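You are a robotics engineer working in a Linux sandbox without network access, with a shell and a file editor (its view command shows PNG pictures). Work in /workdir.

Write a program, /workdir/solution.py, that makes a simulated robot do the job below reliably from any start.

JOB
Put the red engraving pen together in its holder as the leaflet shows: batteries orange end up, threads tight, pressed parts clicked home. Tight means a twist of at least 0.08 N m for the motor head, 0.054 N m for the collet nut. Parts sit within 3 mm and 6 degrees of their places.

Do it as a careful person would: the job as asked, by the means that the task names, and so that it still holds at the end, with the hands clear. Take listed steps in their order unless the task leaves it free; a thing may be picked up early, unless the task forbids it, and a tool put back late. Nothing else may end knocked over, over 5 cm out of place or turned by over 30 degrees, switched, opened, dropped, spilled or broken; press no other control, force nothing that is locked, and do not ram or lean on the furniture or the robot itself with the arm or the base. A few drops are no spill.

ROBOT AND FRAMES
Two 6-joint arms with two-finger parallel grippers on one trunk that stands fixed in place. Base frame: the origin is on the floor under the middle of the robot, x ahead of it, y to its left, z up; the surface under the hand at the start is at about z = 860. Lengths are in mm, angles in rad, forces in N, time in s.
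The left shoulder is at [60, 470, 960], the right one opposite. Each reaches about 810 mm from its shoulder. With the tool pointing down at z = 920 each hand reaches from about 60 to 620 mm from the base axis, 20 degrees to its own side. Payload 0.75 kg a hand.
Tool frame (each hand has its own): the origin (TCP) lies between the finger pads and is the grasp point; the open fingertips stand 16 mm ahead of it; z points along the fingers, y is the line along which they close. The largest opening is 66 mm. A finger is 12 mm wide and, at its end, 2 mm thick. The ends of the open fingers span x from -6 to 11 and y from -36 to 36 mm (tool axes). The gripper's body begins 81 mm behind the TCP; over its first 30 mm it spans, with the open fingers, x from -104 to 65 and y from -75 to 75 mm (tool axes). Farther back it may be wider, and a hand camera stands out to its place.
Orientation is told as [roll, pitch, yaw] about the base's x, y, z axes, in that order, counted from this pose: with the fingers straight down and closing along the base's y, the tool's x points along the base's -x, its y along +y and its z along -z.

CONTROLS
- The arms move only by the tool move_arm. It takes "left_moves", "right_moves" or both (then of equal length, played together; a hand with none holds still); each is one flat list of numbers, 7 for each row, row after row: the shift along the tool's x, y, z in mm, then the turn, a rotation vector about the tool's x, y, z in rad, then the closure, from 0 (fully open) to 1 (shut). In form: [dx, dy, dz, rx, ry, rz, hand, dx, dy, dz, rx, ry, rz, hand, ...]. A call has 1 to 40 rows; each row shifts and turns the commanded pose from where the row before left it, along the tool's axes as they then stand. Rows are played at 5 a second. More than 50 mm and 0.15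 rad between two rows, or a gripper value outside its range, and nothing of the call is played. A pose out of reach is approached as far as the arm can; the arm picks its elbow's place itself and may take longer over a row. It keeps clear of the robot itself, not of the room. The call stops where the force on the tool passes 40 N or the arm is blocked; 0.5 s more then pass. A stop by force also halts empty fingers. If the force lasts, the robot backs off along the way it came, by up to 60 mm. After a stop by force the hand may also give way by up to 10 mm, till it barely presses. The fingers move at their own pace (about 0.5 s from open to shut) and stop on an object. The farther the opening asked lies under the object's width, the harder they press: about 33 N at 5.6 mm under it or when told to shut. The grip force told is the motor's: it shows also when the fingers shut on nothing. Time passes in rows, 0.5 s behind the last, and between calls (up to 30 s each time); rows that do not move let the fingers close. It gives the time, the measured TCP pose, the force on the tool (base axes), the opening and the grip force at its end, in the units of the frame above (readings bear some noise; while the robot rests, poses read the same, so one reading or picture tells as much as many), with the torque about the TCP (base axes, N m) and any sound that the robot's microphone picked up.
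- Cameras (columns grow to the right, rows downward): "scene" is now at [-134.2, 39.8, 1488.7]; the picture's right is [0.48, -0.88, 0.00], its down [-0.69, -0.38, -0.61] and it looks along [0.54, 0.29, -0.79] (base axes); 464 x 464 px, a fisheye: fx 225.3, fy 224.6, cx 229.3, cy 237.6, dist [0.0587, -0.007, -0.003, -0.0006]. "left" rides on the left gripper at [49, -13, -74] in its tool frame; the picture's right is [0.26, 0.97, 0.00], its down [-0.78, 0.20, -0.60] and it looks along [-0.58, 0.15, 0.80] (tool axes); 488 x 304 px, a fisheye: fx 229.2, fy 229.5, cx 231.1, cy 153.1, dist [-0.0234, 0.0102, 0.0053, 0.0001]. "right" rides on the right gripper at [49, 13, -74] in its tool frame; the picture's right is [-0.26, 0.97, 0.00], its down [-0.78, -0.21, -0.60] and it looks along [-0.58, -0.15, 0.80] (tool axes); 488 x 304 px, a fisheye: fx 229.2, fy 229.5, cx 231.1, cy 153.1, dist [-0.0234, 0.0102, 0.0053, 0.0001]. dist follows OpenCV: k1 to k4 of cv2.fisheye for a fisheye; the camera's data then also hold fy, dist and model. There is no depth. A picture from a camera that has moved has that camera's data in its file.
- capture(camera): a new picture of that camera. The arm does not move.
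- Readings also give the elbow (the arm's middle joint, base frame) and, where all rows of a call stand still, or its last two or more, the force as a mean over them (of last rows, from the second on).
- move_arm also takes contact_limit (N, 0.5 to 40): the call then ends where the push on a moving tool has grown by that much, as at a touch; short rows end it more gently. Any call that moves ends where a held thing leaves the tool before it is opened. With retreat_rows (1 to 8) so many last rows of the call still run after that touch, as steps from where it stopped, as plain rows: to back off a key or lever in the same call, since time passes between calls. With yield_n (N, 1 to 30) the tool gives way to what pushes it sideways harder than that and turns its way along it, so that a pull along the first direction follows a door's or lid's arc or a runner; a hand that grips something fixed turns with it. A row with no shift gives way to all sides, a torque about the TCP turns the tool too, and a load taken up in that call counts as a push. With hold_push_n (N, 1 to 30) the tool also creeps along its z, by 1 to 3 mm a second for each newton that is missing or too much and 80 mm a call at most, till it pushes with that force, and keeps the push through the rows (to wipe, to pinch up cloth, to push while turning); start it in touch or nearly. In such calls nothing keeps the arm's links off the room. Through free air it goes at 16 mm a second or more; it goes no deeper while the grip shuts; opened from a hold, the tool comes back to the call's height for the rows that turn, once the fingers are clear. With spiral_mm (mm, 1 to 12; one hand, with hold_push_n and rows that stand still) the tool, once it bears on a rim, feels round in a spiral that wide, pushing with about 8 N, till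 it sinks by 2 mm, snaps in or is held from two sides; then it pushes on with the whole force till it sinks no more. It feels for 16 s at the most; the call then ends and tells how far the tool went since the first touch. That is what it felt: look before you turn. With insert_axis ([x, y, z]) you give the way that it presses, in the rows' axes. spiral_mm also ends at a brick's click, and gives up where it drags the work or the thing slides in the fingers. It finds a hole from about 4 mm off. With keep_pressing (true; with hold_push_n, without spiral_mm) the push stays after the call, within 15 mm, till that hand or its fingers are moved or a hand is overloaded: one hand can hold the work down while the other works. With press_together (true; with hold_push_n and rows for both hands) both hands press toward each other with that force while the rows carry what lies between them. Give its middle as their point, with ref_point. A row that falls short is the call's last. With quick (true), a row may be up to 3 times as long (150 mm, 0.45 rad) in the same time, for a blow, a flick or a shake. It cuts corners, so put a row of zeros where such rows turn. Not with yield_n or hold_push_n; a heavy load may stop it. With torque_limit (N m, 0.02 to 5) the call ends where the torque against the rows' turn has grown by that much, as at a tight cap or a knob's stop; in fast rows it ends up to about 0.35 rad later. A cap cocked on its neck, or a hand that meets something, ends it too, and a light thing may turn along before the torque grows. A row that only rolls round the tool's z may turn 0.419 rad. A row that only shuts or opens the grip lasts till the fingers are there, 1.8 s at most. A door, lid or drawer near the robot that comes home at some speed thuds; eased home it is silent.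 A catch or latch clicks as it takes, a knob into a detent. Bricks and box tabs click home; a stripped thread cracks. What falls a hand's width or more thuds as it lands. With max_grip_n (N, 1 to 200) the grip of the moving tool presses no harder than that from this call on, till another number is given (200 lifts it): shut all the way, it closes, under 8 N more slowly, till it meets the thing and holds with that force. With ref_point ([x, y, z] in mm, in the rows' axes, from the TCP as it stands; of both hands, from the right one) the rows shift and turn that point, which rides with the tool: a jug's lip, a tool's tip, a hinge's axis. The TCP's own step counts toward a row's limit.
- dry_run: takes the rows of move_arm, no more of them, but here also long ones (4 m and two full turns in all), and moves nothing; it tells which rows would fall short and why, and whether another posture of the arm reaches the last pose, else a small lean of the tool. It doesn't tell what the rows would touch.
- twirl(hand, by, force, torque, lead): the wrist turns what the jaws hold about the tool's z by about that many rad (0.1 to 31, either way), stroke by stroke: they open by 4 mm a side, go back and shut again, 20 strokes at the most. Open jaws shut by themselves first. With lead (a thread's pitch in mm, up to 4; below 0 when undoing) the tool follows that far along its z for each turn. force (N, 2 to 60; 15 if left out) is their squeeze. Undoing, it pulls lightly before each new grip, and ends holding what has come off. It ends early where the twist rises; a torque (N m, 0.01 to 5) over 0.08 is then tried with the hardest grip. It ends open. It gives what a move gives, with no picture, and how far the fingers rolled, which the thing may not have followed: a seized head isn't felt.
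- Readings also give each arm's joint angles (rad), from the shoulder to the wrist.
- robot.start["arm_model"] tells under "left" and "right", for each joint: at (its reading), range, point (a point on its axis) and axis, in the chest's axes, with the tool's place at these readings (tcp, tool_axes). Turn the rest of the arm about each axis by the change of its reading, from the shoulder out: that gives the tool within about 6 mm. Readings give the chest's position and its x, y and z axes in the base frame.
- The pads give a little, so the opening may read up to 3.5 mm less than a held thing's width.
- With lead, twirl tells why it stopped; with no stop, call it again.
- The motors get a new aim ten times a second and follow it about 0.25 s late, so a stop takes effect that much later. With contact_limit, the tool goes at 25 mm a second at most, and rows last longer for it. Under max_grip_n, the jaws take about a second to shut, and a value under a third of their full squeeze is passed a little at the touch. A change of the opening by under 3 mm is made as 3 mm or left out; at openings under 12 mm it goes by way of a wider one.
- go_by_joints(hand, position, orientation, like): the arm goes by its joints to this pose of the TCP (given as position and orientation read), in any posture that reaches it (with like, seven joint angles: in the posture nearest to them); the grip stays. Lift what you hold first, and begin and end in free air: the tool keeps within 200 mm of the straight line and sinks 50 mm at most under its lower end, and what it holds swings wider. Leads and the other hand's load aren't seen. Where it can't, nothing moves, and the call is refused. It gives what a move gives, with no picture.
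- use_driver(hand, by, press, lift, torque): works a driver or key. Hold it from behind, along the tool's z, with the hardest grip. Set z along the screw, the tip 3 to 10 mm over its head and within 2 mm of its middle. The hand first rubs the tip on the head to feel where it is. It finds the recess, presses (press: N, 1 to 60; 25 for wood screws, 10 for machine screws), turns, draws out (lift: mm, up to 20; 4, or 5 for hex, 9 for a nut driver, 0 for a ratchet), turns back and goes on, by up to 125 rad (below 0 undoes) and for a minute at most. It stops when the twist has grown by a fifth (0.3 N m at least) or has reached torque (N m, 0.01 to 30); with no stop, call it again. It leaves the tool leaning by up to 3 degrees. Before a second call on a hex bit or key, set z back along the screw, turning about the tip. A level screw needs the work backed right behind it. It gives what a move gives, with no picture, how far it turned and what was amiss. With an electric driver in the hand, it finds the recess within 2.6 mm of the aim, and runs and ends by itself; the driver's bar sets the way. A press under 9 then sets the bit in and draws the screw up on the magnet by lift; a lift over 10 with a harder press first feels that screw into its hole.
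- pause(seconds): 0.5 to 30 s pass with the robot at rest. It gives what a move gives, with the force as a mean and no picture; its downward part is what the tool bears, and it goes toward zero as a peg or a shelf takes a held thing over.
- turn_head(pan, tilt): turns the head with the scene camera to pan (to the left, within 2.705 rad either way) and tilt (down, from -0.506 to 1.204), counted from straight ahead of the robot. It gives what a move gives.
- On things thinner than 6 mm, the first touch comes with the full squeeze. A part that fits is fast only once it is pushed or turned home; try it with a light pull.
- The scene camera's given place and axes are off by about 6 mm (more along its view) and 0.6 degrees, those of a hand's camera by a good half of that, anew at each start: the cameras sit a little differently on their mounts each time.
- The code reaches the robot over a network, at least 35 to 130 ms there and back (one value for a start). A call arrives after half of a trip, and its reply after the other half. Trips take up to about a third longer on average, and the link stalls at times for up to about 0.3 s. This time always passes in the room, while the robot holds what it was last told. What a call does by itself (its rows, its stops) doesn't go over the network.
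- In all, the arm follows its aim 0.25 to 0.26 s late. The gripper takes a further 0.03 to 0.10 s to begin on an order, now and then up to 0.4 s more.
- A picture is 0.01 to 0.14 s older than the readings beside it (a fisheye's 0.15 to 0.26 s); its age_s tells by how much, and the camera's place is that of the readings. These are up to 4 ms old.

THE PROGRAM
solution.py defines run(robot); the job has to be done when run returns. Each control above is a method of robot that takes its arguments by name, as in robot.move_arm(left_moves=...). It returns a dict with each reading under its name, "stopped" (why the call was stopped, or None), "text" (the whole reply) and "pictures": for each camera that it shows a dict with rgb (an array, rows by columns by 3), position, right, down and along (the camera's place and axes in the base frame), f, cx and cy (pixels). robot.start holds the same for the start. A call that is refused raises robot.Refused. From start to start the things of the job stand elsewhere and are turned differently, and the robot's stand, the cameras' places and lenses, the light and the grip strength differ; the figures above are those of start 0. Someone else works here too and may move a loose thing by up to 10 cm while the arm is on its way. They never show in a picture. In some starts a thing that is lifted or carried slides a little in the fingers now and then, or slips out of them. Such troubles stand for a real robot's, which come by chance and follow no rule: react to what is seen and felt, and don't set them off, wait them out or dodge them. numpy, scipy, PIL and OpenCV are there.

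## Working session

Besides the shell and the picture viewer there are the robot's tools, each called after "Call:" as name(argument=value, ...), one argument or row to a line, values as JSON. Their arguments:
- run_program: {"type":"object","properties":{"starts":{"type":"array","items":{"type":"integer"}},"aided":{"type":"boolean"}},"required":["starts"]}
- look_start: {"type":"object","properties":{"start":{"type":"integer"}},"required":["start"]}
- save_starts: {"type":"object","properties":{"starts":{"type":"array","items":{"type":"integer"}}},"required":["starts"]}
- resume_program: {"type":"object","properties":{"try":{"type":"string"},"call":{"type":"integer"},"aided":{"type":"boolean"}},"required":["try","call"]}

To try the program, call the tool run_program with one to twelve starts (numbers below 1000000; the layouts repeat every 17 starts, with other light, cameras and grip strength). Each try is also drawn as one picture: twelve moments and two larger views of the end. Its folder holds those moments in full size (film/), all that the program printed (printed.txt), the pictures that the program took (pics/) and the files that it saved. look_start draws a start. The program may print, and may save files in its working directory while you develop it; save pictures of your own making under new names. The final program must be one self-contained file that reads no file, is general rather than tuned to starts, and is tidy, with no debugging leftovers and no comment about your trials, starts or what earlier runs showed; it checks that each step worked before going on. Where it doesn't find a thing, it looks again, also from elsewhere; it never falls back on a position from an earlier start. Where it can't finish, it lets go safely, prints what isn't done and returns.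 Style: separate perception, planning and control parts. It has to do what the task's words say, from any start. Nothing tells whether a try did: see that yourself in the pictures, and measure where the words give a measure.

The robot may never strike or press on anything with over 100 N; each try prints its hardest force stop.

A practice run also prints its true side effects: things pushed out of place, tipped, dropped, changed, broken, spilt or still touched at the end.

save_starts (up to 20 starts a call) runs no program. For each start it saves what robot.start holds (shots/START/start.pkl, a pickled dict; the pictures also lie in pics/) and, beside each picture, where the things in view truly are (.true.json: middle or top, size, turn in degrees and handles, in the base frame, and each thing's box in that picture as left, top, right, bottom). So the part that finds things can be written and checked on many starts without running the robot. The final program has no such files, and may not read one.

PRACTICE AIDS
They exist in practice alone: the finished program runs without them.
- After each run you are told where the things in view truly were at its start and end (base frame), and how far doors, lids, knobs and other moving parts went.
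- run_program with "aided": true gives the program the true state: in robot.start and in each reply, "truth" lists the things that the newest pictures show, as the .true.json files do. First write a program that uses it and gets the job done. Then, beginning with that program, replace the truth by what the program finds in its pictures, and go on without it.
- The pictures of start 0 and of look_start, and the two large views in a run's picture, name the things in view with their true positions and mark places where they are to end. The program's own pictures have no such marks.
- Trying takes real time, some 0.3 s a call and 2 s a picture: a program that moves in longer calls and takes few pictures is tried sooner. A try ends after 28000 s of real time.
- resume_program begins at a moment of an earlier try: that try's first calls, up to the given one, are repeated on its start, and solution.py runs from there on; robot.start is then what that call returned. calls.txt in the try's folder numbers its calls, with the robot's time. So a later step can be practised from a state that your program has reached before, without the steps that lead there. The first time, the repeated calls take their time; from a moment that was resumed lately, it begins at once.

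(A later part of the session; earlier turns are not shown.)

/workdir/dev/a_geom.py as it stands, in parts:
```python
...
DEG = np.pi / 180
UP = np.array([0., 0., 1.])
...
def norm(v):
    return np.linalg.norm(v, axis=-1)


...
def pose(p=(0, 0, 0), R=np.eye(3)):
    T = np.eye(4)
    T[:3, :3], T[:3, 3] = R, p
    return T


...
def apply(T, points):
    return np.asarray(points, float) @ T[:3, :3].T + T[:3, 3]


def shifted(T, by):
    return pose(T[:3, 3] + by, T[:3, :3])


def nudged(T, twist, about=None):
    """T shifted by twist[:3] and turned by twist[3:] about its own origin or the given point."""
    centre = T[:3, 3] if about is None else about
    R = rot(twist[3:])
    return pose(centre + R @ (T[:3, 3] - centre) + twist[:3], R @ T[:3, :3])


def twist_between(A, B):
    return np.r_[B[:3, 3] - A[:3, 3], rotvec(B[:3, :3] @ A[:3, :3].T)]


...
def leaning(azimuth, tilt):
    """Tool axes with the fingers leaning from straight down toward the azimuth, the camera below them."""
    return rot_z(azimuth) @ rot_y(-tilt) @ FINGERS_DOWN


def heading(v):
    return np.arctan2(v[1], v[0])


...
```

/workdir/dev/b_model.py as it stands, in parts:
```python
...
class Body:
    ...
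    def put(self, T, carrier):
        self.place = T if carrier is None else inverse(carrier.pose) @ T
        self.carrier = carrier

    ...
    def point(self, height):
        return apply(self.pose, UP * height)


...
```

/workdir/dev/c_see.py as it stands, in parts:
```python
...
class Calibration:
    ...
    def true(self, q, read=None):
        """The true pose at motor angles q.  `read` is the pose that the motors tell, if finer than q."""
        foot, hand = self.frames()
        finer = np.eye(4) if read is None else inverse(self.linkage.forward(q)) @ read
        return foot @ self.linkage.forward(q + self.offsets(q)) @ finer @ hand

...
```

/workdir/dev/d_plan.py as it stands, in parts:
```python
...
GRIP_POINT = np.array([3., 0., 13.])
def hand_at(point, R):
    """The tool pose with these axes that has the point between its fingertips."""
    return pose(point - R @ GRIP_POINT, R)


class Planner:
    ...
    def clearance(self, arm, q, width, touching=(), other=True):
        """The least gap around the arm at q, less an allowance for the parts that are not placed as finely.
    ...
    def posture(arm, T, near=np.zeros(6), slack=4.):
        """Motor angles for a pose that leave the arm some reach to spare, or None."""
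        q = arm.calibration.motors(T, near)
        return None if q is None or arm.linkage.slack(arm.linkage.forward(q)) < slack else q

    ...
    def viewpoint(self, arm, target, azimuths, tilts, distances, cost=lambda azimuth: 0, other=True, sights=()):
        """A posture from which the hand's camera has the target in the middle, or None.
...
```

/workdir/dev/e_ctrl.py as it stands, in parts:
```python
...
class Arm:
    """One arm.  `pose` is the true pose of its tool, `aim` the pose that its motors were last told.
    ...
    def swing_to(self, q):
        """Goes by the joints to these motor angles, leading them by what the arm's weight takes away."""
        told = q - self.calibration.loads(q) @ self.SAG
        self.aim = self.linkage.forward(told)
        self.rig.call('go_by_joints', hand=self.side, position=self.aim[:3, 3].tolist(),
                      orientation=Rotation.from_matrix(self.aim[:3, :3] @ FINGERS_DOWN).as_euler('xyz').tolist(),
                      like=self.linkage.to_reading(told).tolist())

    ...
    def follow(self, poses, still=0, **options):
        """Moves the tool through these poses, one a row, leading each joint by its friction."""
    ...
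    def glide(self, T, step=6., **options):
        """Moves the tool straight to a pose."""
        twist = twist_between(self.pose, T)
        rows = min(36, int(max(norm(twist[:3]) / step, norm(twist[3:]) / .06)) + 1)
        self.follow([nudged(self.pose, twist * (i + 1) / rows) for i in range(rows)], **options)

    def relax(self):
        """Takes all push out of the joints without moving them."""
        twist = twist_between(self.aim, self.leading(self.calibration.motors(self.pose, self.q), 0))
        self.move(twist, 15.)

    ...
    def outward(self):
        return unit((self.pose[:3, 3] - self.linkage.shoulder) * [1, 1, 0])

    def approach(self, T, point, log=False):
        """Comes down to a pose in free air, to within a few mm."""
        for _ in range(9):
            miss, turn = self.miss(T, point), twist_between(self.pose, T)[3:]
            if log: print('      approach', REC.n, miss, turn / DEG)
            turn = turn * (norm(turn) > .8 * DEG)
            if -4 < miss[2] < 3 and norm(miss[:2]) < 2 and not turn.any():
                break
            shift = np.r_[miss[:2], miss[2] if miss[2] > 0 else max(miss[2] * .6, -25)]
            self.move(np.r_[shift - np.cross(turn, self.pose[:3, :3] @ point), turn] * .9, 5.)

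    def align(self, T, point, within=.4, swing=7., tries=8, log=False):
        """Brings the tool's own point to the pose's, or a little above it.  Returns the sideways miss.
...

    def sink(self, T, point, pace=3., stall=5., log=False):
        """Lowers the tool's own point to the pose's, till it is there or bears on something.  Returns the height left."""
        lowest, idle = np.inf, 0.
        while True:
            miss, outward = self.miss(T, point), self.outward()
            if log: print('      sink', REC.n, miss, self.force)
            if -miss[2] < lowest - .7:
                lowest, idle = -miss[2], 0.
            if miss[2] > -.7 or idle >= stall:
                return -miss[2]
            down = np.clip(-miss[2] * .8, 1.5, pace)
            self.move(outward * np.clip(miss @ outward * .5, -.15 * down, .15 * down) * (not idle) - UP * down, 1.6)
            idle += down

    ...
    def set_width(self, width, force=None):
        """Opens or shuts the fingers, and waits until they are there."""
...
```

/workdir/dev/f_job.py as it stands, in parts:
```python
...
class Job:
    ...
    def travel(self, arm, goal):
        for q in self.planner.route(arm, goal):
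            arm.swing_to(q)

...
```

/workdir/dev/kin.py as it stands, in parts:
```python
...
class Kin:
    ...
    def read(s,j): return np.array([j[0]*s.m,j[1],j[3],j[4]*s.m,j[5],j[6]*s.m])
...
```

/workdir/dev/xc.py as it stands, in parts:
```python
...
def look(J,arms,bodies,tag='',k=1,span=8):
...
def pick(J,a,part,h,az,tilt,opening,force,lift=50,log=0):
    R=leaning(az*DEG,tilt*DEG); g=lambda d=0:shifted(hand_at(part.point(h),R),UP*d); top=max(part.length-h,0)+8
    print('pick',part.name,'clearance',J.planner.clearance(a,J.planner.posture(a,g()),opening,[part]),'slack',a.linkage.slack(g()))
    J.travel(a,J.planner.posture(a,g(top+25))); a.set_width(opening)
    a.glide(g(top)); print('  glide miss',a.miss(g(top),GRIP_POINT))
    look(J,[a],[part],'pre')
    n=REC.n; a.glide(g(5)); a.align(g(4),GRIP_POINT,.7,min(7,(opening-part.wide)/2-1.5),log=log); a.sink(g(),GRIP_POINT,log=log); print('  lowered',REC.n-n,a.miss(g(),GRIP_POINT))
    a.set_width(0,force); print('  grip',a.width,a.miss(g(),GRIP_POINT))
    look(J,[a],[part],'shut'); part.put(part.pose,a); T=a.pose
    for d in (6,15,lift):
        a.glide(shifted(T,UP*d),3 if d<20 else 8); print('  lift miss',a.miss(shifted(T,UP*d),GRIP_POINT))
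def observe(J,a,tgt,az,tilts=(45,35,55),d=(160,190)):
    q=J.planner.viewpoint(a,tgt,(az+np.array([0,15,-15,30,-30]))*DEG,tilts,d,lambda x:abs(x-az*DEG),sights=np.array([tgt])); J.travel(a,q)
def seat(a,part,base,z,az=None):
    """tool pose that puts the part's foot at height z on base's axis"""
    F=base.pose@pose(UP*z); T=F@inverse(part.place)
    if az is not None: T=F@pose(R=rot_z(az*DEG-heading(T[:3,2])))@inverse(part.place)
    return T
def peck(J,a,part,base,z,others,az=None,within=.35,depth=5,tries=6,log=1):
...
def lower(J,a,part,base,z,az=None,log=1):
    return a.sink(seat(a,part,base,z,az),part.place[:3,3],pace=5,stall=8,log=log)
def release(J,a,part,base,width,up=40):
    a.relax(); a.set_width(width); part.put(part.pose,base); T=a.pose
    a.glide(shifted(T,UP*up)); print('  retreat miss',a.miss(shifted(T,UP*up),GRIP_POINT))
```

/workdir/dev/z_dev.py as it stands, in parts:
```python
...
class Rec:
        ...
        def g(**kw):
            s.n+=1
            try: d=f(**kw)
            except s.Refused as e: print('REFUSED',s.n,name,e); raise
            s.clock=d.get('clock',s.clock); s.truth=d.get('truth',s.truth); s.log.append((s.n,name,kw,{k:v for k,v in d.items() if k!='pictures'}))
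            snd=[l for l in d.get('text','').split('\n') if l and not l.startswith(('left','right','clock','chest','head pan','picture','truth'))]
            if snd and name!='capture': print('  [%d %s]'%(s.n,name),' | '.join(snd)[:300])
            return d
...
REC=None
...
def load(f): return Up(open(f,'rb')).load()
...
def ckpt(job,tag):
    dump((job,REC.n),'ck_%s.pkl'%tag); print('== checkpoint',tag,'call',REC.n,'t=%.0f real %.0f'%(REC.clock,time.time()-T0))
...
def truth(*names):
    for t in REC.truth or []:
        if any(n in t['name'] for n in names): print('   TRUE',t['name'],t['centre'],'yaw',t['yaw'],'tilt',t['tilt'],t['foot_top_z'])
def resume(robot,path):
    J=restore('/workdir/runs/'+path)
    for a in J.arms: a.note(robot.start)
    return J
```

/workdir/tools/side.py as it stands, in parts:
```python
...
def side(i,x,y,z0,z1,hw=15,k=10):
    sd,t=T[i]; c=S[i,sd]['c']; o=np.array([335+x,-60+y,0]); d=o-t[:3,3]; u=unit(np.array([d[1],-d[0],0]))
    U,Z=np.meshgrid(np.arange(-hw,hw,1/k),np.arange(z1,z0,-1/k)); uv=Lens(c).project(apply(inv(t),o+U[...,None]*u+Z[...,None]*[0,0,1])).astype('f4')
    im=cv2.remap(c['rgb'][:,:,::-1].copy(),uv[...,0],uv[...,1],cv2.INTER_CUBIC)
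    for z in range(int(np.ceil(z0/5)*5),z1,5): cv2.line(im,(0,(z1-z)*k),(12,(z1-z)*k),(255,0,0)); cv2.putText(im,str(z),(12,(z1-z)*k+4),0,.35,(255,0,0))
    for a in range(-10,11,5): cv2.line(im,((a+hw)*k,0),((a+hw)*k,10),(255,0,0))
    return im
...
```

```bash
cd /workdir && ./pr 20
```

```text
pick barrel clearance 32.78911596170231 slack 157.6298815406293
 glide miss [ 0.41 -0.12 -0.12]
 look 24 pre cpu 0.2 l [-0.13 -0.15 2.42 -0.79 0.03 0.1 ] 0.58
 barrel [383.34 33.82 869.02] axis [-0.09 -0.09] yaw -0.1 moved [ 0.19 0.02 0.02 0.09 -0.08 -0.11] 0.58/69
 align 25 [-0.64 -0.88 -1.38] [-0.03 0.42 -0.06]
 align 26 [ 0.03 -0.18 0.18] [-0.1 0.17 0.06]
 sink 26 [ 0.03 -0.18 -3.82] [0.7 0. 2.7]
 sink 27 [-0.11 -0.14 -0.47] [ 1. -0.1 2.7]
 lowered 3 [-0.11 -0.14 -0.47]
 grip 20.6 [ 0.08 0.36 -0.45]
 look 30 shut cpu 0.2 l [ 0.53 0.12 0.06 -0.2 -0.08 0. ] 0.57
 barrel [383.1 33.95 868.99] axis [ 0.15 -0.21] yaw 0.5 moved [-0.24 0.13 -0.03 0.12 0.23 0.57] 0.51/70
 lift miss [ 0.36 -0.36 2.7 ]
 lift miss [ 0.68 -0.77 2.1 ]
 lift miss [ 0.63 -1. 2.08]
 look 39 hover cpu 0.4 l [-0.69 0.74 1.27 0.03 -0.16 -0.15] 0.58 r [-0.21 1.1 0.77 0.48 -0.36 0.11] 0.63
 holder [355.07 -60.09 868.99] axis [-0. 0.] yaw 0.2 moved [ 0.07 -0.09 -0.01 -0. -0. 0.19] 0.76/10 0.58/96
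 barrel [353.82 -59.8 948.57] axis [-0.68 0.59] yaw 0.2 moved [-0.42 0.02 1.43 -0.37 -0.15 0.38] 0.62/83 0.62/72
== checkpoint held call 39 t=48 real 30
 glide miss [ 0.52 -0.23 1.22]
 look 43 hover cpu 0.3 l [ 0.41 0.03 0.48 -0.04 -0.02 0.04] 0.57 r [ 0.04 -0.04 -0.06 0.03 -0.03 0.02] 0.61
 holder [355.31 -60.03 868.99] axis [-0. 0.] yaw -0.1 moved [ 0.25 0.06 -0.01 -0. -0. -0.32] 0.58/44 0.57/96
 barrel [354.64 -61.04 918.43] axis [-0.09 0.45] yaw 0.7 moved [ 0.5 -0.19 0.47 -0.42 -0.03 0.47] 0.61/79 0.52/74
 align 43 [ 0.68 1.01 -4.44] [ 0.45 0.08 -0.86]
 align 44 [-2.3 -2.38 -1.77] [-0.25 0.05 -0.22]
 align 45 [ 0.34 -0.16 -0.57] [-0.25 0.05 -0.1 ]
 sink 45 [ 0.34 -0.16 -8.57] [0.8 0.3 2.5]
 sink 46 [-0.03 0.17 -5.92] [1. 0.2 2.6]
 sink 47 [-0.88 -0.16 -3.49] [0.9 0.9 4.9]
 sink 48 [-1.08 0.29 -3.31] [0.7 1.1 8.6]
 sink 49 [-1.05 0.82 -3.13] [0.8 1.3 7.9]
 peck 0 left 3.131373437234629
 look 52 rim cpu 0.4 l [ 0.12 -0.23 0.02 0.02 0.01 -0.02] 0.58 r [-0.25 0.21 -0.17 -0.01 0.04 0.02] 0.61
 holder [355.23 -60.04 868.98] axis [-0.01 0. ] yaw 0.0 moved [-0.09 -0.02 -0.01 -0. -0.01 0.13] 0.59/58 0.57/83
 barrel [356.05 -60.6 909.41] axis [ 0.39 -1. ] yaw 0.4 moved [-0.06 1.16 -0.11 1.26 0.15 -0.19] 0.56/78 0.50/65
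 rim miss [-0.83 0.55 1.57]
 glide miss [-0.17 -0.15 1.12]
 look 56 hover cpu 0.4 l [-0.27 0.21 0.11 0.02 -0.01 0. ] 0.57 r [ 0.02 -0.15 -0.04 -0. -0.02 -0.02] 0.63
 holder [355.46 -60.06 868.98] axis [-0.01 0. ] yaw -0.1 moved [ 0.23 -0.02 -0.01 -0. -0. -0.11] 0.57/39 0.59/95
 barrel [355.16 -60.62 918.67] axis [-0.14 0.02] yaw 0.3 moved [-0.2 -0. 0.2 -0.14 -0.04 0.37] 0.60/83 0.54/74
 align 56 [ 0.29 0.56 -4.69] [ 0.01 0.13 -0.41]
 align 57 [ -0.92 -2.19 -10.81] [ 0.62 0.52 -0.41]
 align 58 [ -1.23 -0.4 -12.17] [ 0.46 0.43 -0.3 ]
 align 59 [ 0.28 -0.21 -3.48] [ 0.42 0.45 -0.35]
 align 60 [ 0.19 0.4 -1.41] [ 0.47 0.45 -0.25]
 sink 60 [ 0.19 0.4 -9.41] [ 1.1 -1.1 3.1]
 sink 61 [ 0.06 0.28 -6.06] [0.5 0.3 2.6]
 sink 62 [ 0.27 0.2 -3.82] [0.9 0.6 3.5]
 sink 63 [-0.77 0.08 -3.15] [1.4 0.1 8.1]
 sink 64 [-0.8 1.13 -2.89] [1.4 1.6 9. ]
 sink 65 [0.35 0.13 3.14] [ 0.3 -1.3 2.6]
 peck 1 left -3.1391269610793415
 sink 65 [ 0.35 0.13 -22.86] [ 0.3 -1.3 2.6]
 sink 66 [ 0.27 0.31 -17.37] [ 1.7 -2.2 3. ]
 sink 67 [ 0.1 0.33 -13.2 ] [ 2.3 -2. 1.9]
 sink 68 [ 0.18 0.21 -7.38] [ 1.3 -1.8 2.1]
 sink 69 [ 0.45 0.2 -2.41] [ 0.7 -0.5 3.8]
 sink 70 [ 0.26 0.45 -0.88] [ 1. -0.6 5. ]
 sink 71 [ 0.16 0.73 -0.79] [0.8 0.4 5.2]
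 sink 72 [ 0.16 0.84 -0.78] [0.5 0.5 5.5]
 sink 73 [-0.09 1. -0.69] [0.6 1.6 7.7]
left 0.6873841105307292
 look 76 in cpu 0.4 l [ 0.19 -0.2 -0.05 0.02 0.08 0.08] 0.55 r [ 0.21 0.13 0.17 0.01 -0.01 0.01] 0.62
 holder [355.23 -60.11 868.97] axis [-0.01 0.01] yaw -0.1 moved [-0.23 -0.05 -0. -0. -0. -0.04] 0.59/85 0.57/84
 barrel [355.73 -60.51 881.08] axis [-0.37 -0.18] yaw 0.5 moved [ 0.06 1.41 -0.13 1.25 0.1 -0.15] 0.49/59 0.51/49
 TRUE battery barrel [355.0, -61.0, 929.0] yaw -91.0 tilt 1 [881.0, 977.0]
 TRUE assembly holder [355.0, -60.0, 890.0] yaw -90.0 tilt 0 [869.0, 911.0]
 retreat miss [-0.88 -0.4 2.08]
 look 82 free cpu 0.4 l [-0.24 0.69 -0.23 -0.02 -0.04 -0.03] 0.57 r [ 0.09 -0.05 0.02 -0.01 0. 0.01] 0.63
 holder [355.4 -60.19 868.97] axis [-0.01 0.01] yaw 0.0 moved [ 0.16 -0.08 -0. 0. -0. 0.17] 0.58/11 0.58/83
 barrel [356.31 -59.15 880.65] axis [-0.56 -0.69] yaw 0.4 moved [ 0.22 -0.11 0.04 0.22 -0.23 -0.19] 0.58/63 0.58/60
 TRUE battery barrel [355.0, -60.0, 929.0] yaw -91.0 tilt 0 [881.0, 977.0]
 TRUE assembly holder [355.0, -60.0, 890.0] yaw -90.0 tilt 0 [869.0, 911.0]
== checkpoint barrel call 82 t=95 real 88
calls 82 real 88
 
```

```bash
cd /workdir && python - <<'E'
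import json,glob,collections
for s in range(17):
    seen={}
    for f in glob.glob(f'shots/{s}/pics/*.true.json'):
        d=json.load(open(f)); d=d if isinstance(d,list) else d.get('things',d)
        for t in d:
            if any(k in t['name'] for k in ('battery','motor','ring','burr','nut')): seen[t['name'],tuple(t['centre'])]=t.get('tilt')
    print(s,sorted(collections.Counter((k[0][:9],v) for k,v in seen.items()).items()))
E
cat tools/v.py; ls start0/pics runs/004_start13/pics | head -40
```

```text
0 [(('battery', 0), 2), (('battery b', 0), 1), (('collet nu', 0), 1), (('motor hea', 0), 1), (('nose ring', 0), 1), (('yellow-ba', 1), 1)]
1 [(('battery', 0), 2), (('battery b', 0), 1), (('collet nu', 0), 1), (('motor hea', 0), 1), (('nose ring', 0), 1)]
2 [(('battery', 0), 2), (('battery b', 0), 1), (('collet nu', 0), 1), (('motor hea', 0), 1), (('nose ring', 0), 1), (('yellow-ba', 1), 1)]
3 [(('battery', 0), 2), (('battery b', 0), 1), (('collet nu', 0), 1), (('motor hea', 0), 1), (('nose ring', 0), 1), (('yellow-ba', 1), 1)]
4 [(('battery', 0), 2), (('battery b', 0), 1), (('collet nu', 0), 1), (('motor hea', 0), 1), (('nose ring', 0), 1), (('yellow-ba', 1), 1)]
5 [(('battery', 0), 2), (('battery b', 0), 1), (('collet nu', 0), 1), (('motor hea', 0), 1), (('nose ring', 0), 1), (('yellow-ba', 1), 1)]
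6 [(('battery', 0), 2), (('battery b', 0), 1), (('collet nu', 0), 1), (('motor hea', 0), 1), (('nose ring', 0), 1), (('yellow-ba', 1), 1)]
7 [(('battery', 0), 2), (('battery b', 0), 1), (('collet nu', 0), 1), (('motor hea', 0), 1), (('nose ring', 0), 1)]
8 [(('battery', 0), 2), (('battery b', 0), 1), (('collet nu', 0), 1), (('motor hea', 0), 1), (('nose ring', 0), 1)]
9 [(('battery', 0), 2), (('battery b', 0), 1), (('collet nu', 0), 1), (('motor hea', 0), 1), (('nose ring', 0), 1), (('yellow-ba', 1), 1)]
10 [(('battery', 0), 2), (('battery b', 0), 1), (('collet nu', 0), 1), (('motor hea', 0), 1), (('nose ring', 0), 1), (('yellow-ba', 1), 1)]
11 [(('battery', 0), 2), (('battery b', 0), 1), (('collet nu', 0), 1), (('motor hea', 0), 1), (('nose ring', 0), 1)]
12 [(('battery', 0), 2), (('battery b', 0), 1), (('collet nu', 0), 1), (('motor hea', 0), 1), (('nose ring', 0), 1), (('yellow-ba', 1), 1)]
13 [(('battery', 0), 2), (('battery b', 0), 1), (('collet nu', 0), 1), (('motor hea', 0), 1), (('nose ring', 0), 1), (('yellow-ba', 1), 1)]
14 [(('battery', 0), 2), (('battery b', 0), 1), (('collet nu', 0), 1), (('motor hea', 0), 1), (('nose ring', 0), 1)]
15 [(('battery', 0), 1), (('battery b', 0), 1), (('collet nu', 0), 1), (('motor hea', 0), 1), (('nose ring', 0), 1)]
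16 [(('battery', 0), 2), (('battery b', 0), 1), (('collet nu', 0), 1), (('motor hea', 0), 1), (('nose ring', 0), 1), (('yellow-ba', 1), 1)]
# v.py run call... [z=zoom] [raw] : overlays (z: crop about the middle)
exec(open('/workdir/tools/lib2.py').read())
z=[float(a[2:]) for a in sys.argv if a.startswith('z=')]; raw='raw' in sys.argv; ims=[]
for c in [a for a in sys.argv[2:] if a.isdigit()]:
    e,ps,name=view(sys.argv[1],c)
    for p in ps:
        sc=z[0] if z else 1.3
        im=overlay(e,p,sc) if not raw else np.ascontiguousarray(cv2.resize(p.rgb[::-1,::-1,::-1],None,fx=sc,fy=sc,interpolation=cv2.INTER_CUBIC))
        if z and sc>2: cx,cy=int((487-p.centre[0])*sc),int((303-p.centre[1]+22)*sc); im=im[max(0,cy-300):cy+300,cx-240:cx+240].copy()
        cv2.putText(im,name+' '+(p.arm.side[0] if p.arm else ''),(3,14),0,.5,(255,255,0),1); ims.append(im)
grid(ims,min(len(ims),1950//ims[0].shape[1]))
runs/004_start13/pics:
000_left.json
000_left.png
000_right.json
000_right.png
000_scene.json
000_scene.png
009_right.json
009_right.png
012_right.json
012_right.png
015_right.json
015_right.png
019_right.json
019_right.png
022_right.json
022_right.png
025_right.json
025_right.png
029_right.json
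029_right.png
032_right.json
032_right.png
035_right.json
035_right.png
038_right.json
038_right.png
042_right.json
042_right.png
045_right.json
045_right.png
048_right.json
048_right.png
052_right.json
052_right.png
055_right.json
055_right.png
058_right.json
058_right.png
062_right.json
```

```bash
cd /workdir && python - <<'E'
s=open('dev/e_ctrl.py').read()
old=s[s.index("    def approach(self"):s.index("    def sink(self")]
new='''    def align(self, T, point, within=.4, swing=5., tries=8, log=False):
        """Brings the tool's own point down to the pose's.  Returns the sideways miss.

        The joints stick and jump in small moves, so each try takes a run-up, always from the same side.
        """
        aside, bias = np.cross(UP, self.outward()) * swing, np.zeros(6)
        for i in range(tries):
            miss, turn = self.miss(T, point), twist_between(self.pose, T)[3:]
            if log: print('      align', REC.n, miss, turn / DEG)
            ease = 1 + i / tries
            if norm(miss[:2]) < within * ease and -2.5 < miss[2] < 1.5 and norm(turn) < .8 * DEG * ease:
                break
            if i:
                bias += np.r_[miss, turn] * max(.35, .8 / i ** .5)
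            goal = nudged(T, bias, apply(T, point))
            self.follow([shifted(goal, aside * a + UP * h) for a, h in
                         ((.5, 9), (1, 15), (.5, 12), (0, 9), (0, 6), (0, 3), (0, 0))], 1)
        return norm(self.miss(T, point)[:2])

'''
s=s.replace(old,new)
open('dev/e_ctrl.py','w').write(s)
s=open('dev/xc.py').read()
s=s.replace("a.glide(g(5)); a.align(g(4),GRIP_POINT,.7,min(7,","a.glide(g(4)); a.align(g(4),GRIP_POINT,.7,min(5,")
s=s.replace("""    for d in (6,15,lift):
        a.glide(shifted(T,UP*d),3 if d<20 else 8); print('  lift miss',a.miss(shifted(T,UP*d),GRIP_POINT))""","""    a.follow([shifted(T,UP*d) for d in (2,4,7,10,13,16,20,25,30,38,lift)]); print('  lift miss',a.miss(shifted(T,UP*lift),GRIP_POINT))""")
open('dev/xc.py','w').write(s)
E
cat > dev/x12.py <<'E'
def main(robot):
    J=resume(robot,'020_start13/ck_barrel.pkl'); L,R=J.arms; P=J.planner
    b=J.parts['barrel']; H=J.holder
    observe(J,R,b.point(100),20)
    for name in ('battery','second battery'):
        c=J.parts[name]
        pick(J,L,c,36,-55,45,26,15,log=1)
        J.travel(L,P.posture(L,seat(L,c,b,96+25,-60)))
        look(J,[L,R],[b,c],'hover')
        if not peck(J,L,c,b,96,[b],-60,.5): return
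        print('left',lower(J,L,c,b,96-27,-60))
        look(J,[L,R],[b,c],'in'); truth('battery')
        release(J,L,c,b,26,40); J.bodies.remove(c)
        look(J,[L,R],[b],'free'); truth('battery')
    ckpt(J,'batteries')
    m=J.parts['motor head']
    observe(J,L,b.point(110),-55)
    pick(J,R,m,32,45,45,40,200,log=1)
    J.travel(R,P.posture(R,seat(R,m,b,96+25,50)))
    look(J,[L,R],[b,m],'hover'); ckpt(J,'motor_held')
    if not peck(J,R,m,b,96,[b],50,.4): return
    print('left',lower(J,R,m,b,85,50))
    look(J,[L,R],[b,m],'in'); truth('battery','motor'); ckpt(J,'motor_on')
E
./mk x12
```

```text
(no output)
```

Call:
resume_program(
  try="020_start13",
  call=82,
  aided=true,
)

```text
start 13: the program ran to its end; ended at 244 s after 126 calls; force stops 0; side effects: ek head is still touched; picture: runs/021_start13/film.png
truly, at the start (base frame, mm): battery barrel middle [383.0, 34.0, 917.0], turned -90.0 degrees; battery middle [383.0, 89.0, 891.0], turned -90.0 degrees; battery middle [328.0, 89.0, 891.0], turned -90.0 degrees; rubber grip sleeve middle [456.0, -201.0, 872.0], turned 97.0 degrees; motor head middle [380.0, -152.0, 902.0], turned -90.0 degrees; nose ring middle [275.0, -5.0, 873.0], turned -90.0 degrees; yellow-banded burr middle [295.0, -152.0, 893.0], turned -90.0 degrees; collet nut middle [271.0, 52.0, 877.0], turned -90.0 degrees; clear guard cap middle [321.0, -233.0, 878.0], turned -53.0 degrees; pen parts board middle [335.0, -60.0, 872.0], turned -90.0 degrees; assembly holder middle [355.0, -60.0, 890.0], turned -90.0 degrees; engraving pen leaflet middle [322.0, -509.0, 993.0], turned -90.0 degrees; polishing cloth middle [335.0, 246.0, 861.0], its own corners [[236.0, 353.0, 861.0], [225.0, 159.0,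 861.0], [422.0, 146.0, 862.0], [433.0, 340.0, 862.0]], 100% lying open; heart stencil middle [530.0, -235.0, 860.0], turned -94.0 degrees; star stencil middle [535.0, -370.0, 860.0], turned -87.0 degrees; leaf stencil middle [530.0, 35.0, 860.0], turned -92.0 degrees
truly, at the end (base frame, mm): battery barrel middle [356.0, -60.0, 929.0], turned -90.0 degrees; rubber grip sleeve middle [456.0, -201.0, 872.0], turned 97.0 degrees; motor head middle [357.0, -59.0, 1005.0], turned -85.0 degrees; nose ring middle [275.0, -5.0, 873.0], turned -90.0 degrees; yellow-banded burr middle [296.0, -152.0, 893.0], turned -90.0 degrees; collet nut middle [271.0, 52.0, 877.0], turned -90.0 degrees; clear guard cap middle [321.0, -233.0, 878.0], turned -53.0 degrees; assembly holder middle [355.0, -60.0, 890.0], turned -90.0 degrees; pen parts board middle [335.0, -60.0, 872.0], turned -90.0 degrees; diamond stencil middle [535.0, -100.0, 860.0], turned -88.0 degrees; leaf stencil middle [530.0, 35.0, 860.0], turned -92.0 degrees; polishing cloth middle [335.0, 246.0, 861.0], its own corners [[236.0, 353.0, 861.0], [225.0, 159.0, 861.0], [422.0, 146.0, 862.0], [433.0, 340.0, 862.0]], 100% lying open; top left drawer unit drawer middle [453.0, 35.0, 744.0], slid to 0.0 (shut 0.0, open 475.0); heart stencil middle [530.0, -235.0, 860.0], turned -94.0 degrees; silver polish tin lid middle [505.0, 250.0, 879.0], turned -90.0 degrees; silver polish tin middle [505.0, 250.0, 870.0], turned -90.0 degrees
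truly, parts that move: top left drawer unit drawer slides from 0 (shut) to 475 (open) mm: 0 at the start, 0 to 0 on the way, 0 at the end
```

```bash
cd /workdir && ./pr 21 150
```

```text
pick battery clearance 11.653625246630998 slack 240.1500115140983
 glide miss [ 0.5 0.71 -1.61]
 look 89 pre cpu 0.2 l [ 0.59 -0.67 -3.27 0.18 0.25 0.24] 0.69
 battery [383.43 88.8 869. ] axis [-0.01 -0.11] yaw 0.0 moved [ 0.13 0. 0. 0.1 -0.01 0. ] 0.74/34
 align 90 [ 0.4 0.7 -3.83] [-0.02 0.07 0.3 ]
 align 91 [-0.81 0.02 -1.94] [-0.02 0.08 -0.35]
 align 92 [-0.16 0.8 -1.2 ] [0.17 0.01 0.21]
 sink 92 [-0.16 0.8 -5.2 ] [1.4 0.4 2.4]
 sink 93 [ 0.22 0.19 -2.19] [ 2.4 -1.2 3.4]
 sink 94 [-0.14 0.49 0.4 ] [ 0.8 -1.5 1.6]
 lowered 5 [-0.14 0.49 0.4 ]
 grip 9.1 [-0.3 0.19 0.9 ]
 look 97 shut cpu 0.2 l [ 0.29 -0.1 -0.11 0. 0.07 0.01] 0.60
 battery [383.26 88.73 869.01] axis [-0.02 -0.08] yaw 0.0 moved [-0.16 -0.07 0. -0.03 -0.01 -0. ] 0.67/21
 lift miss [-0.59 -1.68 0.44]
 look 103 hover cpu 0.5 l [ 0.28 0.07 0.63 -0.06 0.01 -0.05] 0.54 r [ 0.08 -0.11 0.36 0.08 0.07 0.01] 0.59
 barrel [356.34 -59.21 880.65] axis [-0.63 -0.68] yaw 0.7 moved [ 0.04 -0.07 -0. -0.02 -0.07 0.22] 0.49/27 0.53/58
 battery [ 354.86 -60.98 1008.35] axis [-1.36 0.51] yaw -6.2 moved [ 0.78 -0.79 0.54 -0.95 -0.58 -0.06] 0.65/34 0.53/30
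 glide miss [-0.72 -0.77 0.26]
 look 107 hover cpu 0.5 l [ 0.19 0.24 0.2 -0. 0.07 -0.12] 0.53 r [-0.02 0. 0.01 0. 0.01 0. ] 0.58
 barrel [356.31 -59.29 880.65] axis [-0.52 -0.57] yaw 0.7 moved [-0.04 -0.08 -0.01 -0.11 0.1 0.02] 0.45/49 0.54/58
 battery [356.2 -59.88 984.7 ] axis [-0.69 -0.8 ] yaw -5.7 moved [ 0.25 0.01 0.12 -0.05 -0.02 -0.12] 0.60/34 0.48/29
 align 107 [-0.8 -0.4 -5.07] [-0.23 0.16 0.03]
 align 108 [ 1.14 0.21 -0.1 ] [0.03 0.26 0.29]
 align 109 [-0.11 -0.13 -1.99] [ 0.12 0.05 -0.18]
 sink 109 [-0.03 -0.05 -9.99] [ 0.4 -0.4 2.9]
 sink 110 [ 0.05 -0.22 -6.79] [ 1.8 -1. 3.2]
 sink 111 [ 0.19 -0.26 -4.18] [ 0.9 -0.2 3.4]
 sink 112 [-0.17 -0.29 0.11] [-0.1 1.5 1.6]
 peck 0 left -0.10984704805412093
 sink 112 [ 0.03 -0.07 -21.89] [-0.1 1.5 1.6]
 sink 113 [ -0.21 0.46 -18.09] [ 1.3 -0.4 1.6]
 sink 114 [ -0.35 0.35 -13.68] [0.1 0.2 2.6]
 sink 115 [-0.15 0.24 -8.18] [ 1.2 -0.3 3. ]
 sink 116 [ 0.04 -0.26 -2.63] [ 1.5 -0.9 2.7]
 sink 117 [-0.01 -0.27 -1.44] [ 0.5 -0.9 2.6]
 sink 118 [-0.25 0.18 0.28] [ 0.6 -1. 2.7]
left -0.28486230519524725
 look 121 in cpu 0.4 l [ 0.2 0.32 0.4 -0.06 0.01 -0.2 ] 0.52 r [0.08 0.06 0.19 0.02 0. 0. ] 0.61
 barrel [356.03 -59.4 880.68] axis [ 0.02 -0.46] yaw 0.9 moved [-0.27 -0.11 0.03 -0.11 0.54 0.22] 0.51/64 0.61/53
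 battery [356.23 -59.78 949.7 ] axis [-0.48 -0.7 ] yaw -5.3 moved [ 0.32 0.37 0.3 0.24 0.08 -0.2 ] 0.40/10 0.48/2
 TRUE battery barrel [355.0, -60.0, 929.0] yaw -91.0 tilt 0 [881.0, 977.0]
 TRUE battery [355.0, -61.0, 971.0] yaw -95.0 tilt 1 [949.0, 994.0]
 TRUE battery [328.0, 89.0, 891.0] yaw -90.0 tilt 0 [869.0, 913.0]
 retreat miss [1. 0.28 3.08]
 look 127 free cpu 0.4 l [ 0.22 -0.03 0.13 0.09 0.07 0.05] 0.55 r [-0.02 -0.02 0.01 -0. 0.01 -0. ] 0.60
 barrel [356.04 -59.41 880.69] axis [-0.02 -0.43] yaw 1.0 moved [ 0.01 -0.01 0.01 -0.03 -0.04 0.08] 0.52/49 0.58/58
 TRUE battery barrel [355.0, -60.0, 929.0] yaw -91.0 tilt 0 [881.0, 977.0]
 TRUE battery [328.0, 89.0, 891.0] yaw -90.0 tilt 0 [869.0, 913.0]
pick second battery clearance 16.40415837684286 slack 273.29827391135314
 glide miss [-0. 0.16 -0.46]
 look 133 pre cpu 0.2 l [-0.85 -1.11 -1.29 0.06 -0.14 0.21] 0.67
 second battery [328.58 88.76 869.01] axis [-0.07 -0.17] yaw -0.0 moved [ 0.18 -0.04 0.01 0.17 -0.07 0. ] 0.71/34
 align 134 [-0.19 0.65 -1.34] [ 0.1 0.05 -0.03]
 sink 134 [-0.19 0.65 -5.34] [-0.1 -1.5 3.8]
 sink 135 [ 0.11 0.14 -2.18] [ 0.7 -0.4 3.9]
 sink 136 [ 0.2 -0.32 -0.44] [ 0.9 -0.9 3.5]
 lowered 3 [ 0.2 -0.32 -0.44]
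 grip 9.1 [ 0.11 -0.14 0.13]
 look 139 shut cpu 0.2 l [ 0.52 -0.2 0.23 -0.05 -0.03 -0.04] 0.68
 second battery [328.47 88.69 869.01] axis [-0.08 -0.19] yaw -0.0 moved [-0.11 -0.07 0. 0.02 -0.01 0. ] 0.68/21
 lift miss [ 0.63 -0.58 -0.31]
 look 145 hover cpu 0.5 l [ 0.05 0.48 -0.74 -0.04 0.06 -0.07] 0.53 r [-0.09 -0.06 0.08 0.01 0.01 0.03] 0.59
 barrel [356.09 -59.4 880.7 ] axis [-0.2 -0.51] yaw 1.0 moved [ 0.05 0.01 0.01 0.07 -0.18 0.06] 0.43/33 0.56/58
 second battery [ 354.54 -59.66 1007.38] axis [-0.23 0.04] yaw -4.9 moved [ 0.18 0.2 -0.83 -0.1 -0.06 -0.07] 0.65/35 0.59/31
 glide miss [-0.41 0.44 0.23]
 look 149 hover cpu 0.5 l [ 0.51 0.22 0.68 0.02 0.1 -0.07] 0.53 r [ 0.03 -0.02 0.04 0. -0.01 0.02] 0.58
 barrel [356.04 -59.39 880.7 ] axis [-0.09 -0.51] yaw 0.9 moved [-0.05 0.01 -0. 0. 0.11 -0.16] 0.47/48 0.56/58
 second battery [356.26 -61.05 985.55] axis [ 0.22 -0.29] yaw -5.0 moved [ 0.17 0.24 0.72 -0.16 0.47 -0.07] 0.58/35 0.45/29
 align 149 [-0.38 0.78 -5.85] [ 0.22 -0.32 -0.3 ]
 align 150 [ 0.59 0.3 -1.99] [ 0.16 0.11 -0.12]
 align 151 [ 0.03 0.18 -1.66] [ 0.24 -0.01 0.3 ]
 sink 151 [ 0.04 0.26 -9.66] [-0.1 -0.2 2.7]
 sink 152 [ 0.35 -0.13 -5.82] [ 1.2 -1.2 2.6]
 sink 153 [ 0.52 -0.43 -3.12] [ 0.1 -1.4 3.1]
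 sink 154 [ 0.19 0.3 -0.52] [ 0.1 -0.7 2.5]
 peck 0 left 0.5190089992429421
 sink 154 [ 0.23 0.5 -22.52] [ 0.1 -0.7 2.5]
 sink 155 [ 0.39 0. -17.17] [ 1.6 -1.2 3.1]
 sink 156 [ 0.13 0.04 -10.58] [-0.7 0.2 1.9]
 sink 157 [-0.23 0.49 -6.91] [-0.2 -0.6 2.6]
 sink 158 [-0.25 0.62 -1.87] [0.6 0.1 2.5]
 sink 159 [ 0.25 -0.76 1.4 ] [ 0.7 -1.8 2.8]
left -1.398871765383774
 look 162 in cpu 0.5 l [-0.6 0.65 0.55 -0. -0.01 -0.08] 0.51 r [-0.01 -0.24 -0.04 -0.02 0.02 0. ] 0.60
 barrel [355.85 -59.42 880.75] axis [ 0.2 -0.5] yaw 0.9 moved [-0.19 -0.03 0.05 -0. 0.3 0.07] 0.52/64 0.63/54
 second battery [355.58 -59.74 949.04] axis [-0.09 -0.3 ] yaw -5.5 moved [-0.29 0.02 0.4 -0.26 -0.13 -0.08] 0.38/9 0.43/5
 TRUE battery barrel [355.0, -60.0, 929.0] yaw -91.0 tilt 0 [881.0, 977.0]
 TRUE battery [355.0, -60.0, 971.0] yaw -95.0 tilt 1 [948.0, 993.0]
 retreat miss [-0.1 0.76 1.88]
 look 168 free cpu 0.4 l [ 0.42 -0.28 -0.03 0.04 0.01 0.04] 0.52 r [-0.01 -0.04 -0.03 0. 0.01 0.01] 0.60
 barrel [355.87 -59.39 880.78] axis [ 0.13 -0.51] yaw 0.9 moved [ 0.02 0.03 0.03 0. -0.07 -0.04] 0.49/48 0.58/58
 TRUE battery barrel [355.0, -60.0, 929.0] yaw -91.0 tilt 0 [881.0, 977.0]
 TRUE battery [356.0, -61.0, 952.0] yaw -97.0 tilt 0 [929.0, 974.0]
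== checkpoint batteries call 168 t=190 real 100
pick motor head clearance -1.6809153285608858 slack 288.81431755846273
 glide miss [ 1.55 -0.65 -0.24]
 look 175 pre cpu 0.2 r [-0.32 0.28 -0.86 -0.25 0.03 -0.03] 0.66
 motor head [ 380.58 -151.98 869.01] axis [-0.2 -0.09] yaw -0.0 moved [ 0.58 -0.08 0.01 0.09 -0.2 -0. ] 0.69/95
 align 176 [ 0.55 -0.51 -0.97] [ 0.12 -0.02 -0.32]
 align 177 [ 1. -0.42 -0.25] [-0.05 -0.32 -0.07]
 align 178 [-0.15 0.43 0.87] [-0.19 0.4 0.13]
 sink 178 [-0.15 0.43 -3.13] [0.8 0.6 3.1]
 sink 179 [-0.01 0.83 -0.71] [-0.5 -0.4 1.8]
 sink 180 [0.2 0.84 1.26] [-0.4 -0.5 2.6]
 lowered 5 [0.2 0.84 1.26]
 grip 17.5 [0.2 0.92 1.76]
 look 183 shut cpu 0.2 r [-0.09 1.13 0.03 0.06 0.05 0.21] 0.59
 motor head [ 380.51 -151.22 869.02] axis [-0.17 -0.15] yaw -0.0 moved [-0.07 0.76 0.01 0.06 0.04 0. ] 0.68/83
 lift miss [ 0.63 -0.38 -0.63]
 look 189 hover cpu 0.4 l [-0.19 -0.01 -0.48 -0.08 0.02 0.06] 0.56 r [ 0.45 -1.83 0.81 -0.03 -0.09 -0.15] 0.60
 barrel [355.89 -59.34 880.79] axis [-0.08 -0.77] yaw 0.8 moved [ 0.02 0.05 0.02 0.26 -0.21 -0.09] 0.61/56 0.49/40
 motor head [ 355.39 -63.4 1006.07] axis [ 0.3 -0.4] yaw 4.2 moved [ 0.36 -2.01 0.85 -0.4 0.15 -0.15] 0.53/75 0.66/84
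== checkpoint motor_held call 189 t=218 real 124
 glide miss [-0.82 1.2 0.25]
 look 193 hover cpu 0.4 l [-0.09 0.03 0.13 -0.01 -0.02 0.02] 0.55 r [-0.24 -0.25 0.34 0.2 0.07 0. ] 0.60
 barrel [355.9 -59.36 880.79] axis [-0.13 -0.78] yaw 0.7 moved [ 0.01 -0.02 -0. 0.01 -0.04 -0.12] 0.61/56 0.50/45
 motor head [356.59 -61.41 985.02] axis [ 0.32 -0.62] yaw 4.1 moved [-0.26 -0.09 0.28 0.09 0.18 0. ] 0.51/65 0.66/82
 align 193 [-0.91 0.7 -5.24] [ 0.17 -0.45 0.27]
 align 194 [1.2 0.12 0.38] [ 0.1 0.13 -0.14]
 align 195 [-0.05 -0.63 -0.05] [-0.24 -0.15 -0.14]
 align 196 [-0.71 -0.02 0.02] [ 0.01 0.11 -0.04]
 align 197 [-0.85 -0.04 0.56] [-0.04 0.05 0.1 ]
 align 198 [ 0.79 -0.21 -0.94] [ 0.16 -0.14 -0.01]
 align 199 [-0.17 -1.07 -0.22] [-0.06 -0.05 -0.1 ]
 align 200 [-0.4 -0.32 0.53] [-0.26 -0.01 -0.06]
 sink 200 [-0.38 -0.21 -7.47] [0.2 1.1 1.5]
 sink 201 [-0.04 0.01 -4.58] [0.5 0.3 2.6]
 sink 202 [ 0.09 0.28 -1.48] [0.1 0.1 2.9]
 sink 203 [0.05 0.93 0.42] [-0.7 0.6 2.8]
 peck 0 left -0.4205838432372957
 sink 203 [ 0.06 1.01 -5.58] [-0.7 0.6 2.8]
 sink 204 [-0.69 0.12 -5.41] [-3.3 -2.9 5.6]
 sink 205 [-2.04 -1.72 -5.26] [-1.1 -0.5 8.4]
left 5.26082322348384
 look 208 in cpu 0.4 l [-0.3 -0.12 0.06 0.01 0.01 -0.02] 0.57 r [-0.11 -0.14 0.29 0.06 -0.02 0.01] 0.66
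 barrel [355.75 -59.55 880.79] axis [ 0.68 -0.01] yaw 1.0 moved [-0.15 -0.2 -0. -0.77 0.8 0.26] 0.72/36 0.72/25
 motor head [356.98 -59.26 971.82] axis [0.94 0.64] yaw 4.4 moved [-0.97 -1.32 0.23 -2.29 1.79 0.03] 0.53/61 0.66/81
 TRUE battery barrel [356.0, -60.0, 929.0] yaw -90.0 tilt 1 [881.0, 977.0]
 TRUE motor head [357.0, -59.0, 1005.0] yaw -85.0 tilt 1 [972.0, 1038.0]
== checkpoint motor_on call 208 t=244 real 154
calls 208 real 154
 
```

```bash
cd /workdir
cat >> dev/xc.py <<'E'
def orbit(a,T,centre,a0,a1,dz0=0,dz1=0,step=6,**kw):
    n=int(abs(a1-a0)/step)+1; h0=heading(T[:3,2])
    ps=[nudged(T,np.r_[0,0,dz0+(dz1-dz0)*(i+1)/n,0,0,(a0+(a1-a0)*(i+1)/n)*DEG-h0],centre) for i in range(n)]
    a.follow(ps,**kw); return a.miss(ps[-1],GRIP_POINT)
def tr(*names):
    print('   TRUE',*['%s %s y%d t%d z%s;'%(t['name'][:9],t['centre'][:2],t['yaw'],t['tilt'],t['foot_top_z']) for t in REC.truth or [] if any(n in t['name'] for n in names)])
E
cat > dev/x13.py <<'E'
def main(robot):
    J=resume(robot,'021_start13/ck_motor_on.pkl'); L,R=J.arms; P=J.planner
    b=J.parts['barrel']; H=J.holder; m=J.parts['motor head']
    R.relax(); R.set_width(32); m.put(m.pose,b)
    look(J,[L,R],[H,b,m],'free'); tr('motor','holder','barrel')
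    az=50
    for k in range(8):
        c=m.point(32); T=hand_at(c,leaning(az*DEG,45*DEG))
        print('clear',[round(P.clearance(R,P.posture(R,hand_at(c,leaning(z*DEG,45*DEG))),32,[m])) for z in (0,50,100)])
        print('back',orbit(R,T,c,az,100,step=10))
        R.set_width(0,12); print(' grip',R.width,R.miss(hand_at(c,leaning(100*DEG,45*DEG)),GRIP_POINT))
        for a0,a1 in ((100,67),(67,33),(33,0)):
            print('  turn',orbit(R,T,c,a0,a1,-2,-2),R.force,R.torque)
        az=0
        R.set_width(32)
        look(J,[L],[H,b,m],'free'); tr('motor','holder','barrel')
        ckpt(J,'s%d'%k)
E
./mk x13
```

```text
(no output)
```

Call:
resume_program(
  try="021_start13",
  call=208,
  aided=true,
)

```text
start 13: the program ran to its end; ended at 260 s after 14 calls; force stops 0; side effects: none; picture: runs/022_start13/film.png
truly, at the start (base frame, mm): battery barrel middle [383.0, 34.0, 917.0], turned -90.0 degrees; battery middle [383.0, 89.0, 891.0], turned -90.0 degrees; battery middle [328.0, 89.0, 891.0], turned -90.0 degrees; rubber grip sleeve middle [456.0, -201.0, 872.0], turned 97.0 degrees; motor head middle [380.0, -152.0, 902.0], turned -90.0 degrees; nose ring middle [275.0, -5.0, 873.0], turned -90.0 degrees; yellow-banded burr middle [295.0, -152.0, 893.0], turned -90.0 degrees; collet nut middle [271.0, 52.0, 877.0], turned -90.0 degrees; clear guard cap middle [321.0, -233.0, 878.0], turned -53.0 degrees; pen parts board middle [335.0, -60.0, 872.0], turned -90.0 degrees; assembly holder middle [355.0, -60.0, 890.0], turned -90.0 degrees; engraving pen leaflet middle [322.0, -509.0, 993.0], turned -90.0 degrees; polishing cloth middle [335.0, 246.0, 861.0], its own corners [[236.0, 353.0, 861.0], [225.0, 159.0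, 861.0], [422.0, 146.0, 862.0], [433.0, 340.0, 862.0]], 100% lying open; heart stencil middle [530.0, -235.0, 860.0], turned -94.0 degrees; star stencil middle [535.0, -370.0, 860.0], turned -87.0 degrees; leaf stencil middle [530.0, 35.0, 860.0], turned -92.0 degrees
truly, at the end (base frame, mm): battery barrel middle [355.0, -60.0, 929.0], turned -92.0 degrees; rubber grip sleeve middle [456.0, -201.0, 872.0], turned 97.0 degrees; motor head middle [355.0, -60.0, 1004.0], turned 176.0 degrees; nose ring middle [275.0, -5.0, 873.0], turned -90.0 degrees; yellow-banded burr middle [296.0, -152.0, 893.0], turned -90.0 degrees; clear guard cap middle [321.0, -233.0, 878.0], turned -53.0 degrees; assembly holder middle [355.0, -60.0, 890.0], turned -90.0 degrees; pen parts board middle [335.0, -60.0, 872.0], turned -90.0 degrees; leaf stencil middle [530.0, 35.0, 860.0], turned -92.0 degrees; diamond stencil middle [535.0, -100.0, 860.0], turned -88.0 degrees; polishing cloth middle [335.0, 246.0, 861.0], its own corners [[236.0, 353.0, 861.0], [225.0, 159.0, 861.0], [422.0, 146.0, 862.0], [433.0, 340.0, 862.0]], 100% lying open; top left drawer unit drawer middle [453.0, 35.0, 744.0], slid to 0.0 (shut 0.0, open 475.0); heart stencil middle [530.0, -235.0, 860.0], turned -94.0 degrees; silver polish tin lid middle [505.0, 250.0, 879.0], turned -90.0 degrees; silver polish tin middle [505.0, 250.0, 870.0], turned -90.0 degrees; air plant middle [691.0, -101.0, 1011.0], turned -90.0 degrees
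truly, parts that move: top left drawer unit drawer slides from 0 (shut) to 475 (open) mm: 0 at the start, 0 to 0 on the way, 0 at the end
```

```bash
cd /workdir && ./pr 22 170 | grep -v -e '^ holder' -e '^ barrel'
```

```text
 look 213 free cpu 0.6 l [ 0.05 -0.08 0.04 0.02 0.02 0.01] 0.58 r [-0.14 0.32 -0.16 -0.02 -0.03 -0.02] 0.67
 motor head [355.5 -60.16 971.94] axis [0.22 0.29] yaw 4.3 moved [-0.96 -0.44 0.28 0.25 -0.72 -0.27] 0.58/69 0.67/98
 TRUE battery b [355.0, -60.0] y-90 t0 z[881.0, 977.0]; motor hea [355.0, -60.0] y-85 t0 z[972.0, 1038.0]; assembly [355.0, -60.0] y-90 t0 z[869.0, 911.0];
clear [-16, 13, 7]
back [-1.06 0.77 0.51]
 grip 18.2 [-1.15 -0.46 -0.21]
 turn [-1.01 -0.99 -2.32] [4.8 3.6 1.9] [-0.08 0.21 0.12]
 turn [-0.16 0.42 -1.66] [-1.8 -5.7 -0.3] [0.16 0.06 0.09]
 turn [-0.8 0.81 -0.44] [-2.3 -6.2 0.2] [ 0.1 -0.01 0.11]
 look 221 free cpu 0.3 l [ 0.01 -0.05 -0.11 0.02 0.01 0.01] 0.59
 motor head [355.35 -59.96 971.42] axis [0.19 0.36] yaw 3.7 moved [-0.15 0.2 -0.52 -0.07 -0.03 -0.66] 0.58/34
 TRUE battery b [355.0, -60.0] y-92 t0 z[881.0, 977.0]; motor hea [355.0, -60.0] y176 t0 z[971.0, 1037.0]; assembly [355.0, -60.0] y-90 t0 z[869.0, 911.0];
== checkpoint s0 call 221 t=259 real 24
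clear [-16, 13, 8]
REFUSED 222 move_arm row 2 steps farther than a row can; nothing moved
Traceback (most recent call last):
 File "solution.py", line 1167, in run
 try: main(REC)
 ~~~~^^^^^
 File "solution.py", line 1247, in main
 print('back',orbit(R,T,c,az,100,step=10))
 ~~~~~^^^^^^^^^^^^^^^^^^^^^^
 File "solution.py", line 1235, in orbit
 a.follow(ps,**kw); return a.miss(ps[-1],GRIP_POINT)
 ~~~~~~~~^^^^^^^^^
 File "solution.py", line 1003, in follow
 self.play([self.leading(path[0], .7 * senses[0])] + [self.leading(q, sense) for q, sense in zip(path[1:], senses)], still, **options)
 ~~~~~~~~~^^^^^^^^^^^^^^^^^^^^^^^^^^^^^^^^^^^^^^^^^^^^^^^^^^^^^^^^^^^^^^^^^^^^^^^^^^^^^^^^^^^^^^^^^^^^^^^^^^^^^^^^^^^^^^^^^^^^^^^^^^^^
 File "solution.py", line 971, in play
 self.rig.call('move_arm', **{f'{self.side}_moves': [float(x) for x in rows]}, **options)
 ~~~~~~~~~~~~~^^^^^^^^^^^^^^^^^^^^^^^^^^^^^^^^^^^^^^^^^^^^^^^^^^^^^^^^^^^^^^^^^^^^^^^^^^^
 File "solution.py", line 905, in call
 raise Trouble(f'{name} was refused: {refusal}') from None
<run_path>.Trouble: move_arm was refused: row 2 steps farther than a row can; nothing moved
calls 222 real 24
 
```

```bash
cd /workdir && cat > dev/x13.py <<'E'
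def main(robot):
    J=resume(robot,'022_start13/ck_s0.pkl'); L,R=J.arms; P=J.planner
    b=J.parts['barrel']; H=J.holder; m=J.parts['motor head']
    az=0
    L.swing_to(P.viewpoint(L,m.point(0),np.array([-75,-85,-65])*DEG,(45,35),(220,240),other=False))
    for k in range(1,14):
        c=m.point(32); T=hand_at(c,leaning(az*DEG,45*DEG))
        if k==1: print('clear',[round(P.clearance(R,P.posture(R,hand_at(c,leaning(z*DEG,45*DEG))),32,[m])) for z in (0,50,100)])
        print('back',orbit(R,T,c,az,100,step=7))
        R.set_width(0,12); print(' grip',R.width,R.miss(hand_at(c,leaning(100*DEG,45*DEG)),GRIP_POINT))
        for a0,a1 in ((100,67),(67,33),(33,0)):
            print('  turn',orbit(R,T,c,a0,a1,-2,-2),R.force,R.torque)
        az=0
        R.set_width(32)
        look(J,[L],[H,b,m],'free'); tr('motor','holder','barrel')
        ckpt(J,'s%d'%k)
        if abs(heading(H.pose[:,0]))>8*DEG: break
E
./mk x13
```

```text
(no output)
```

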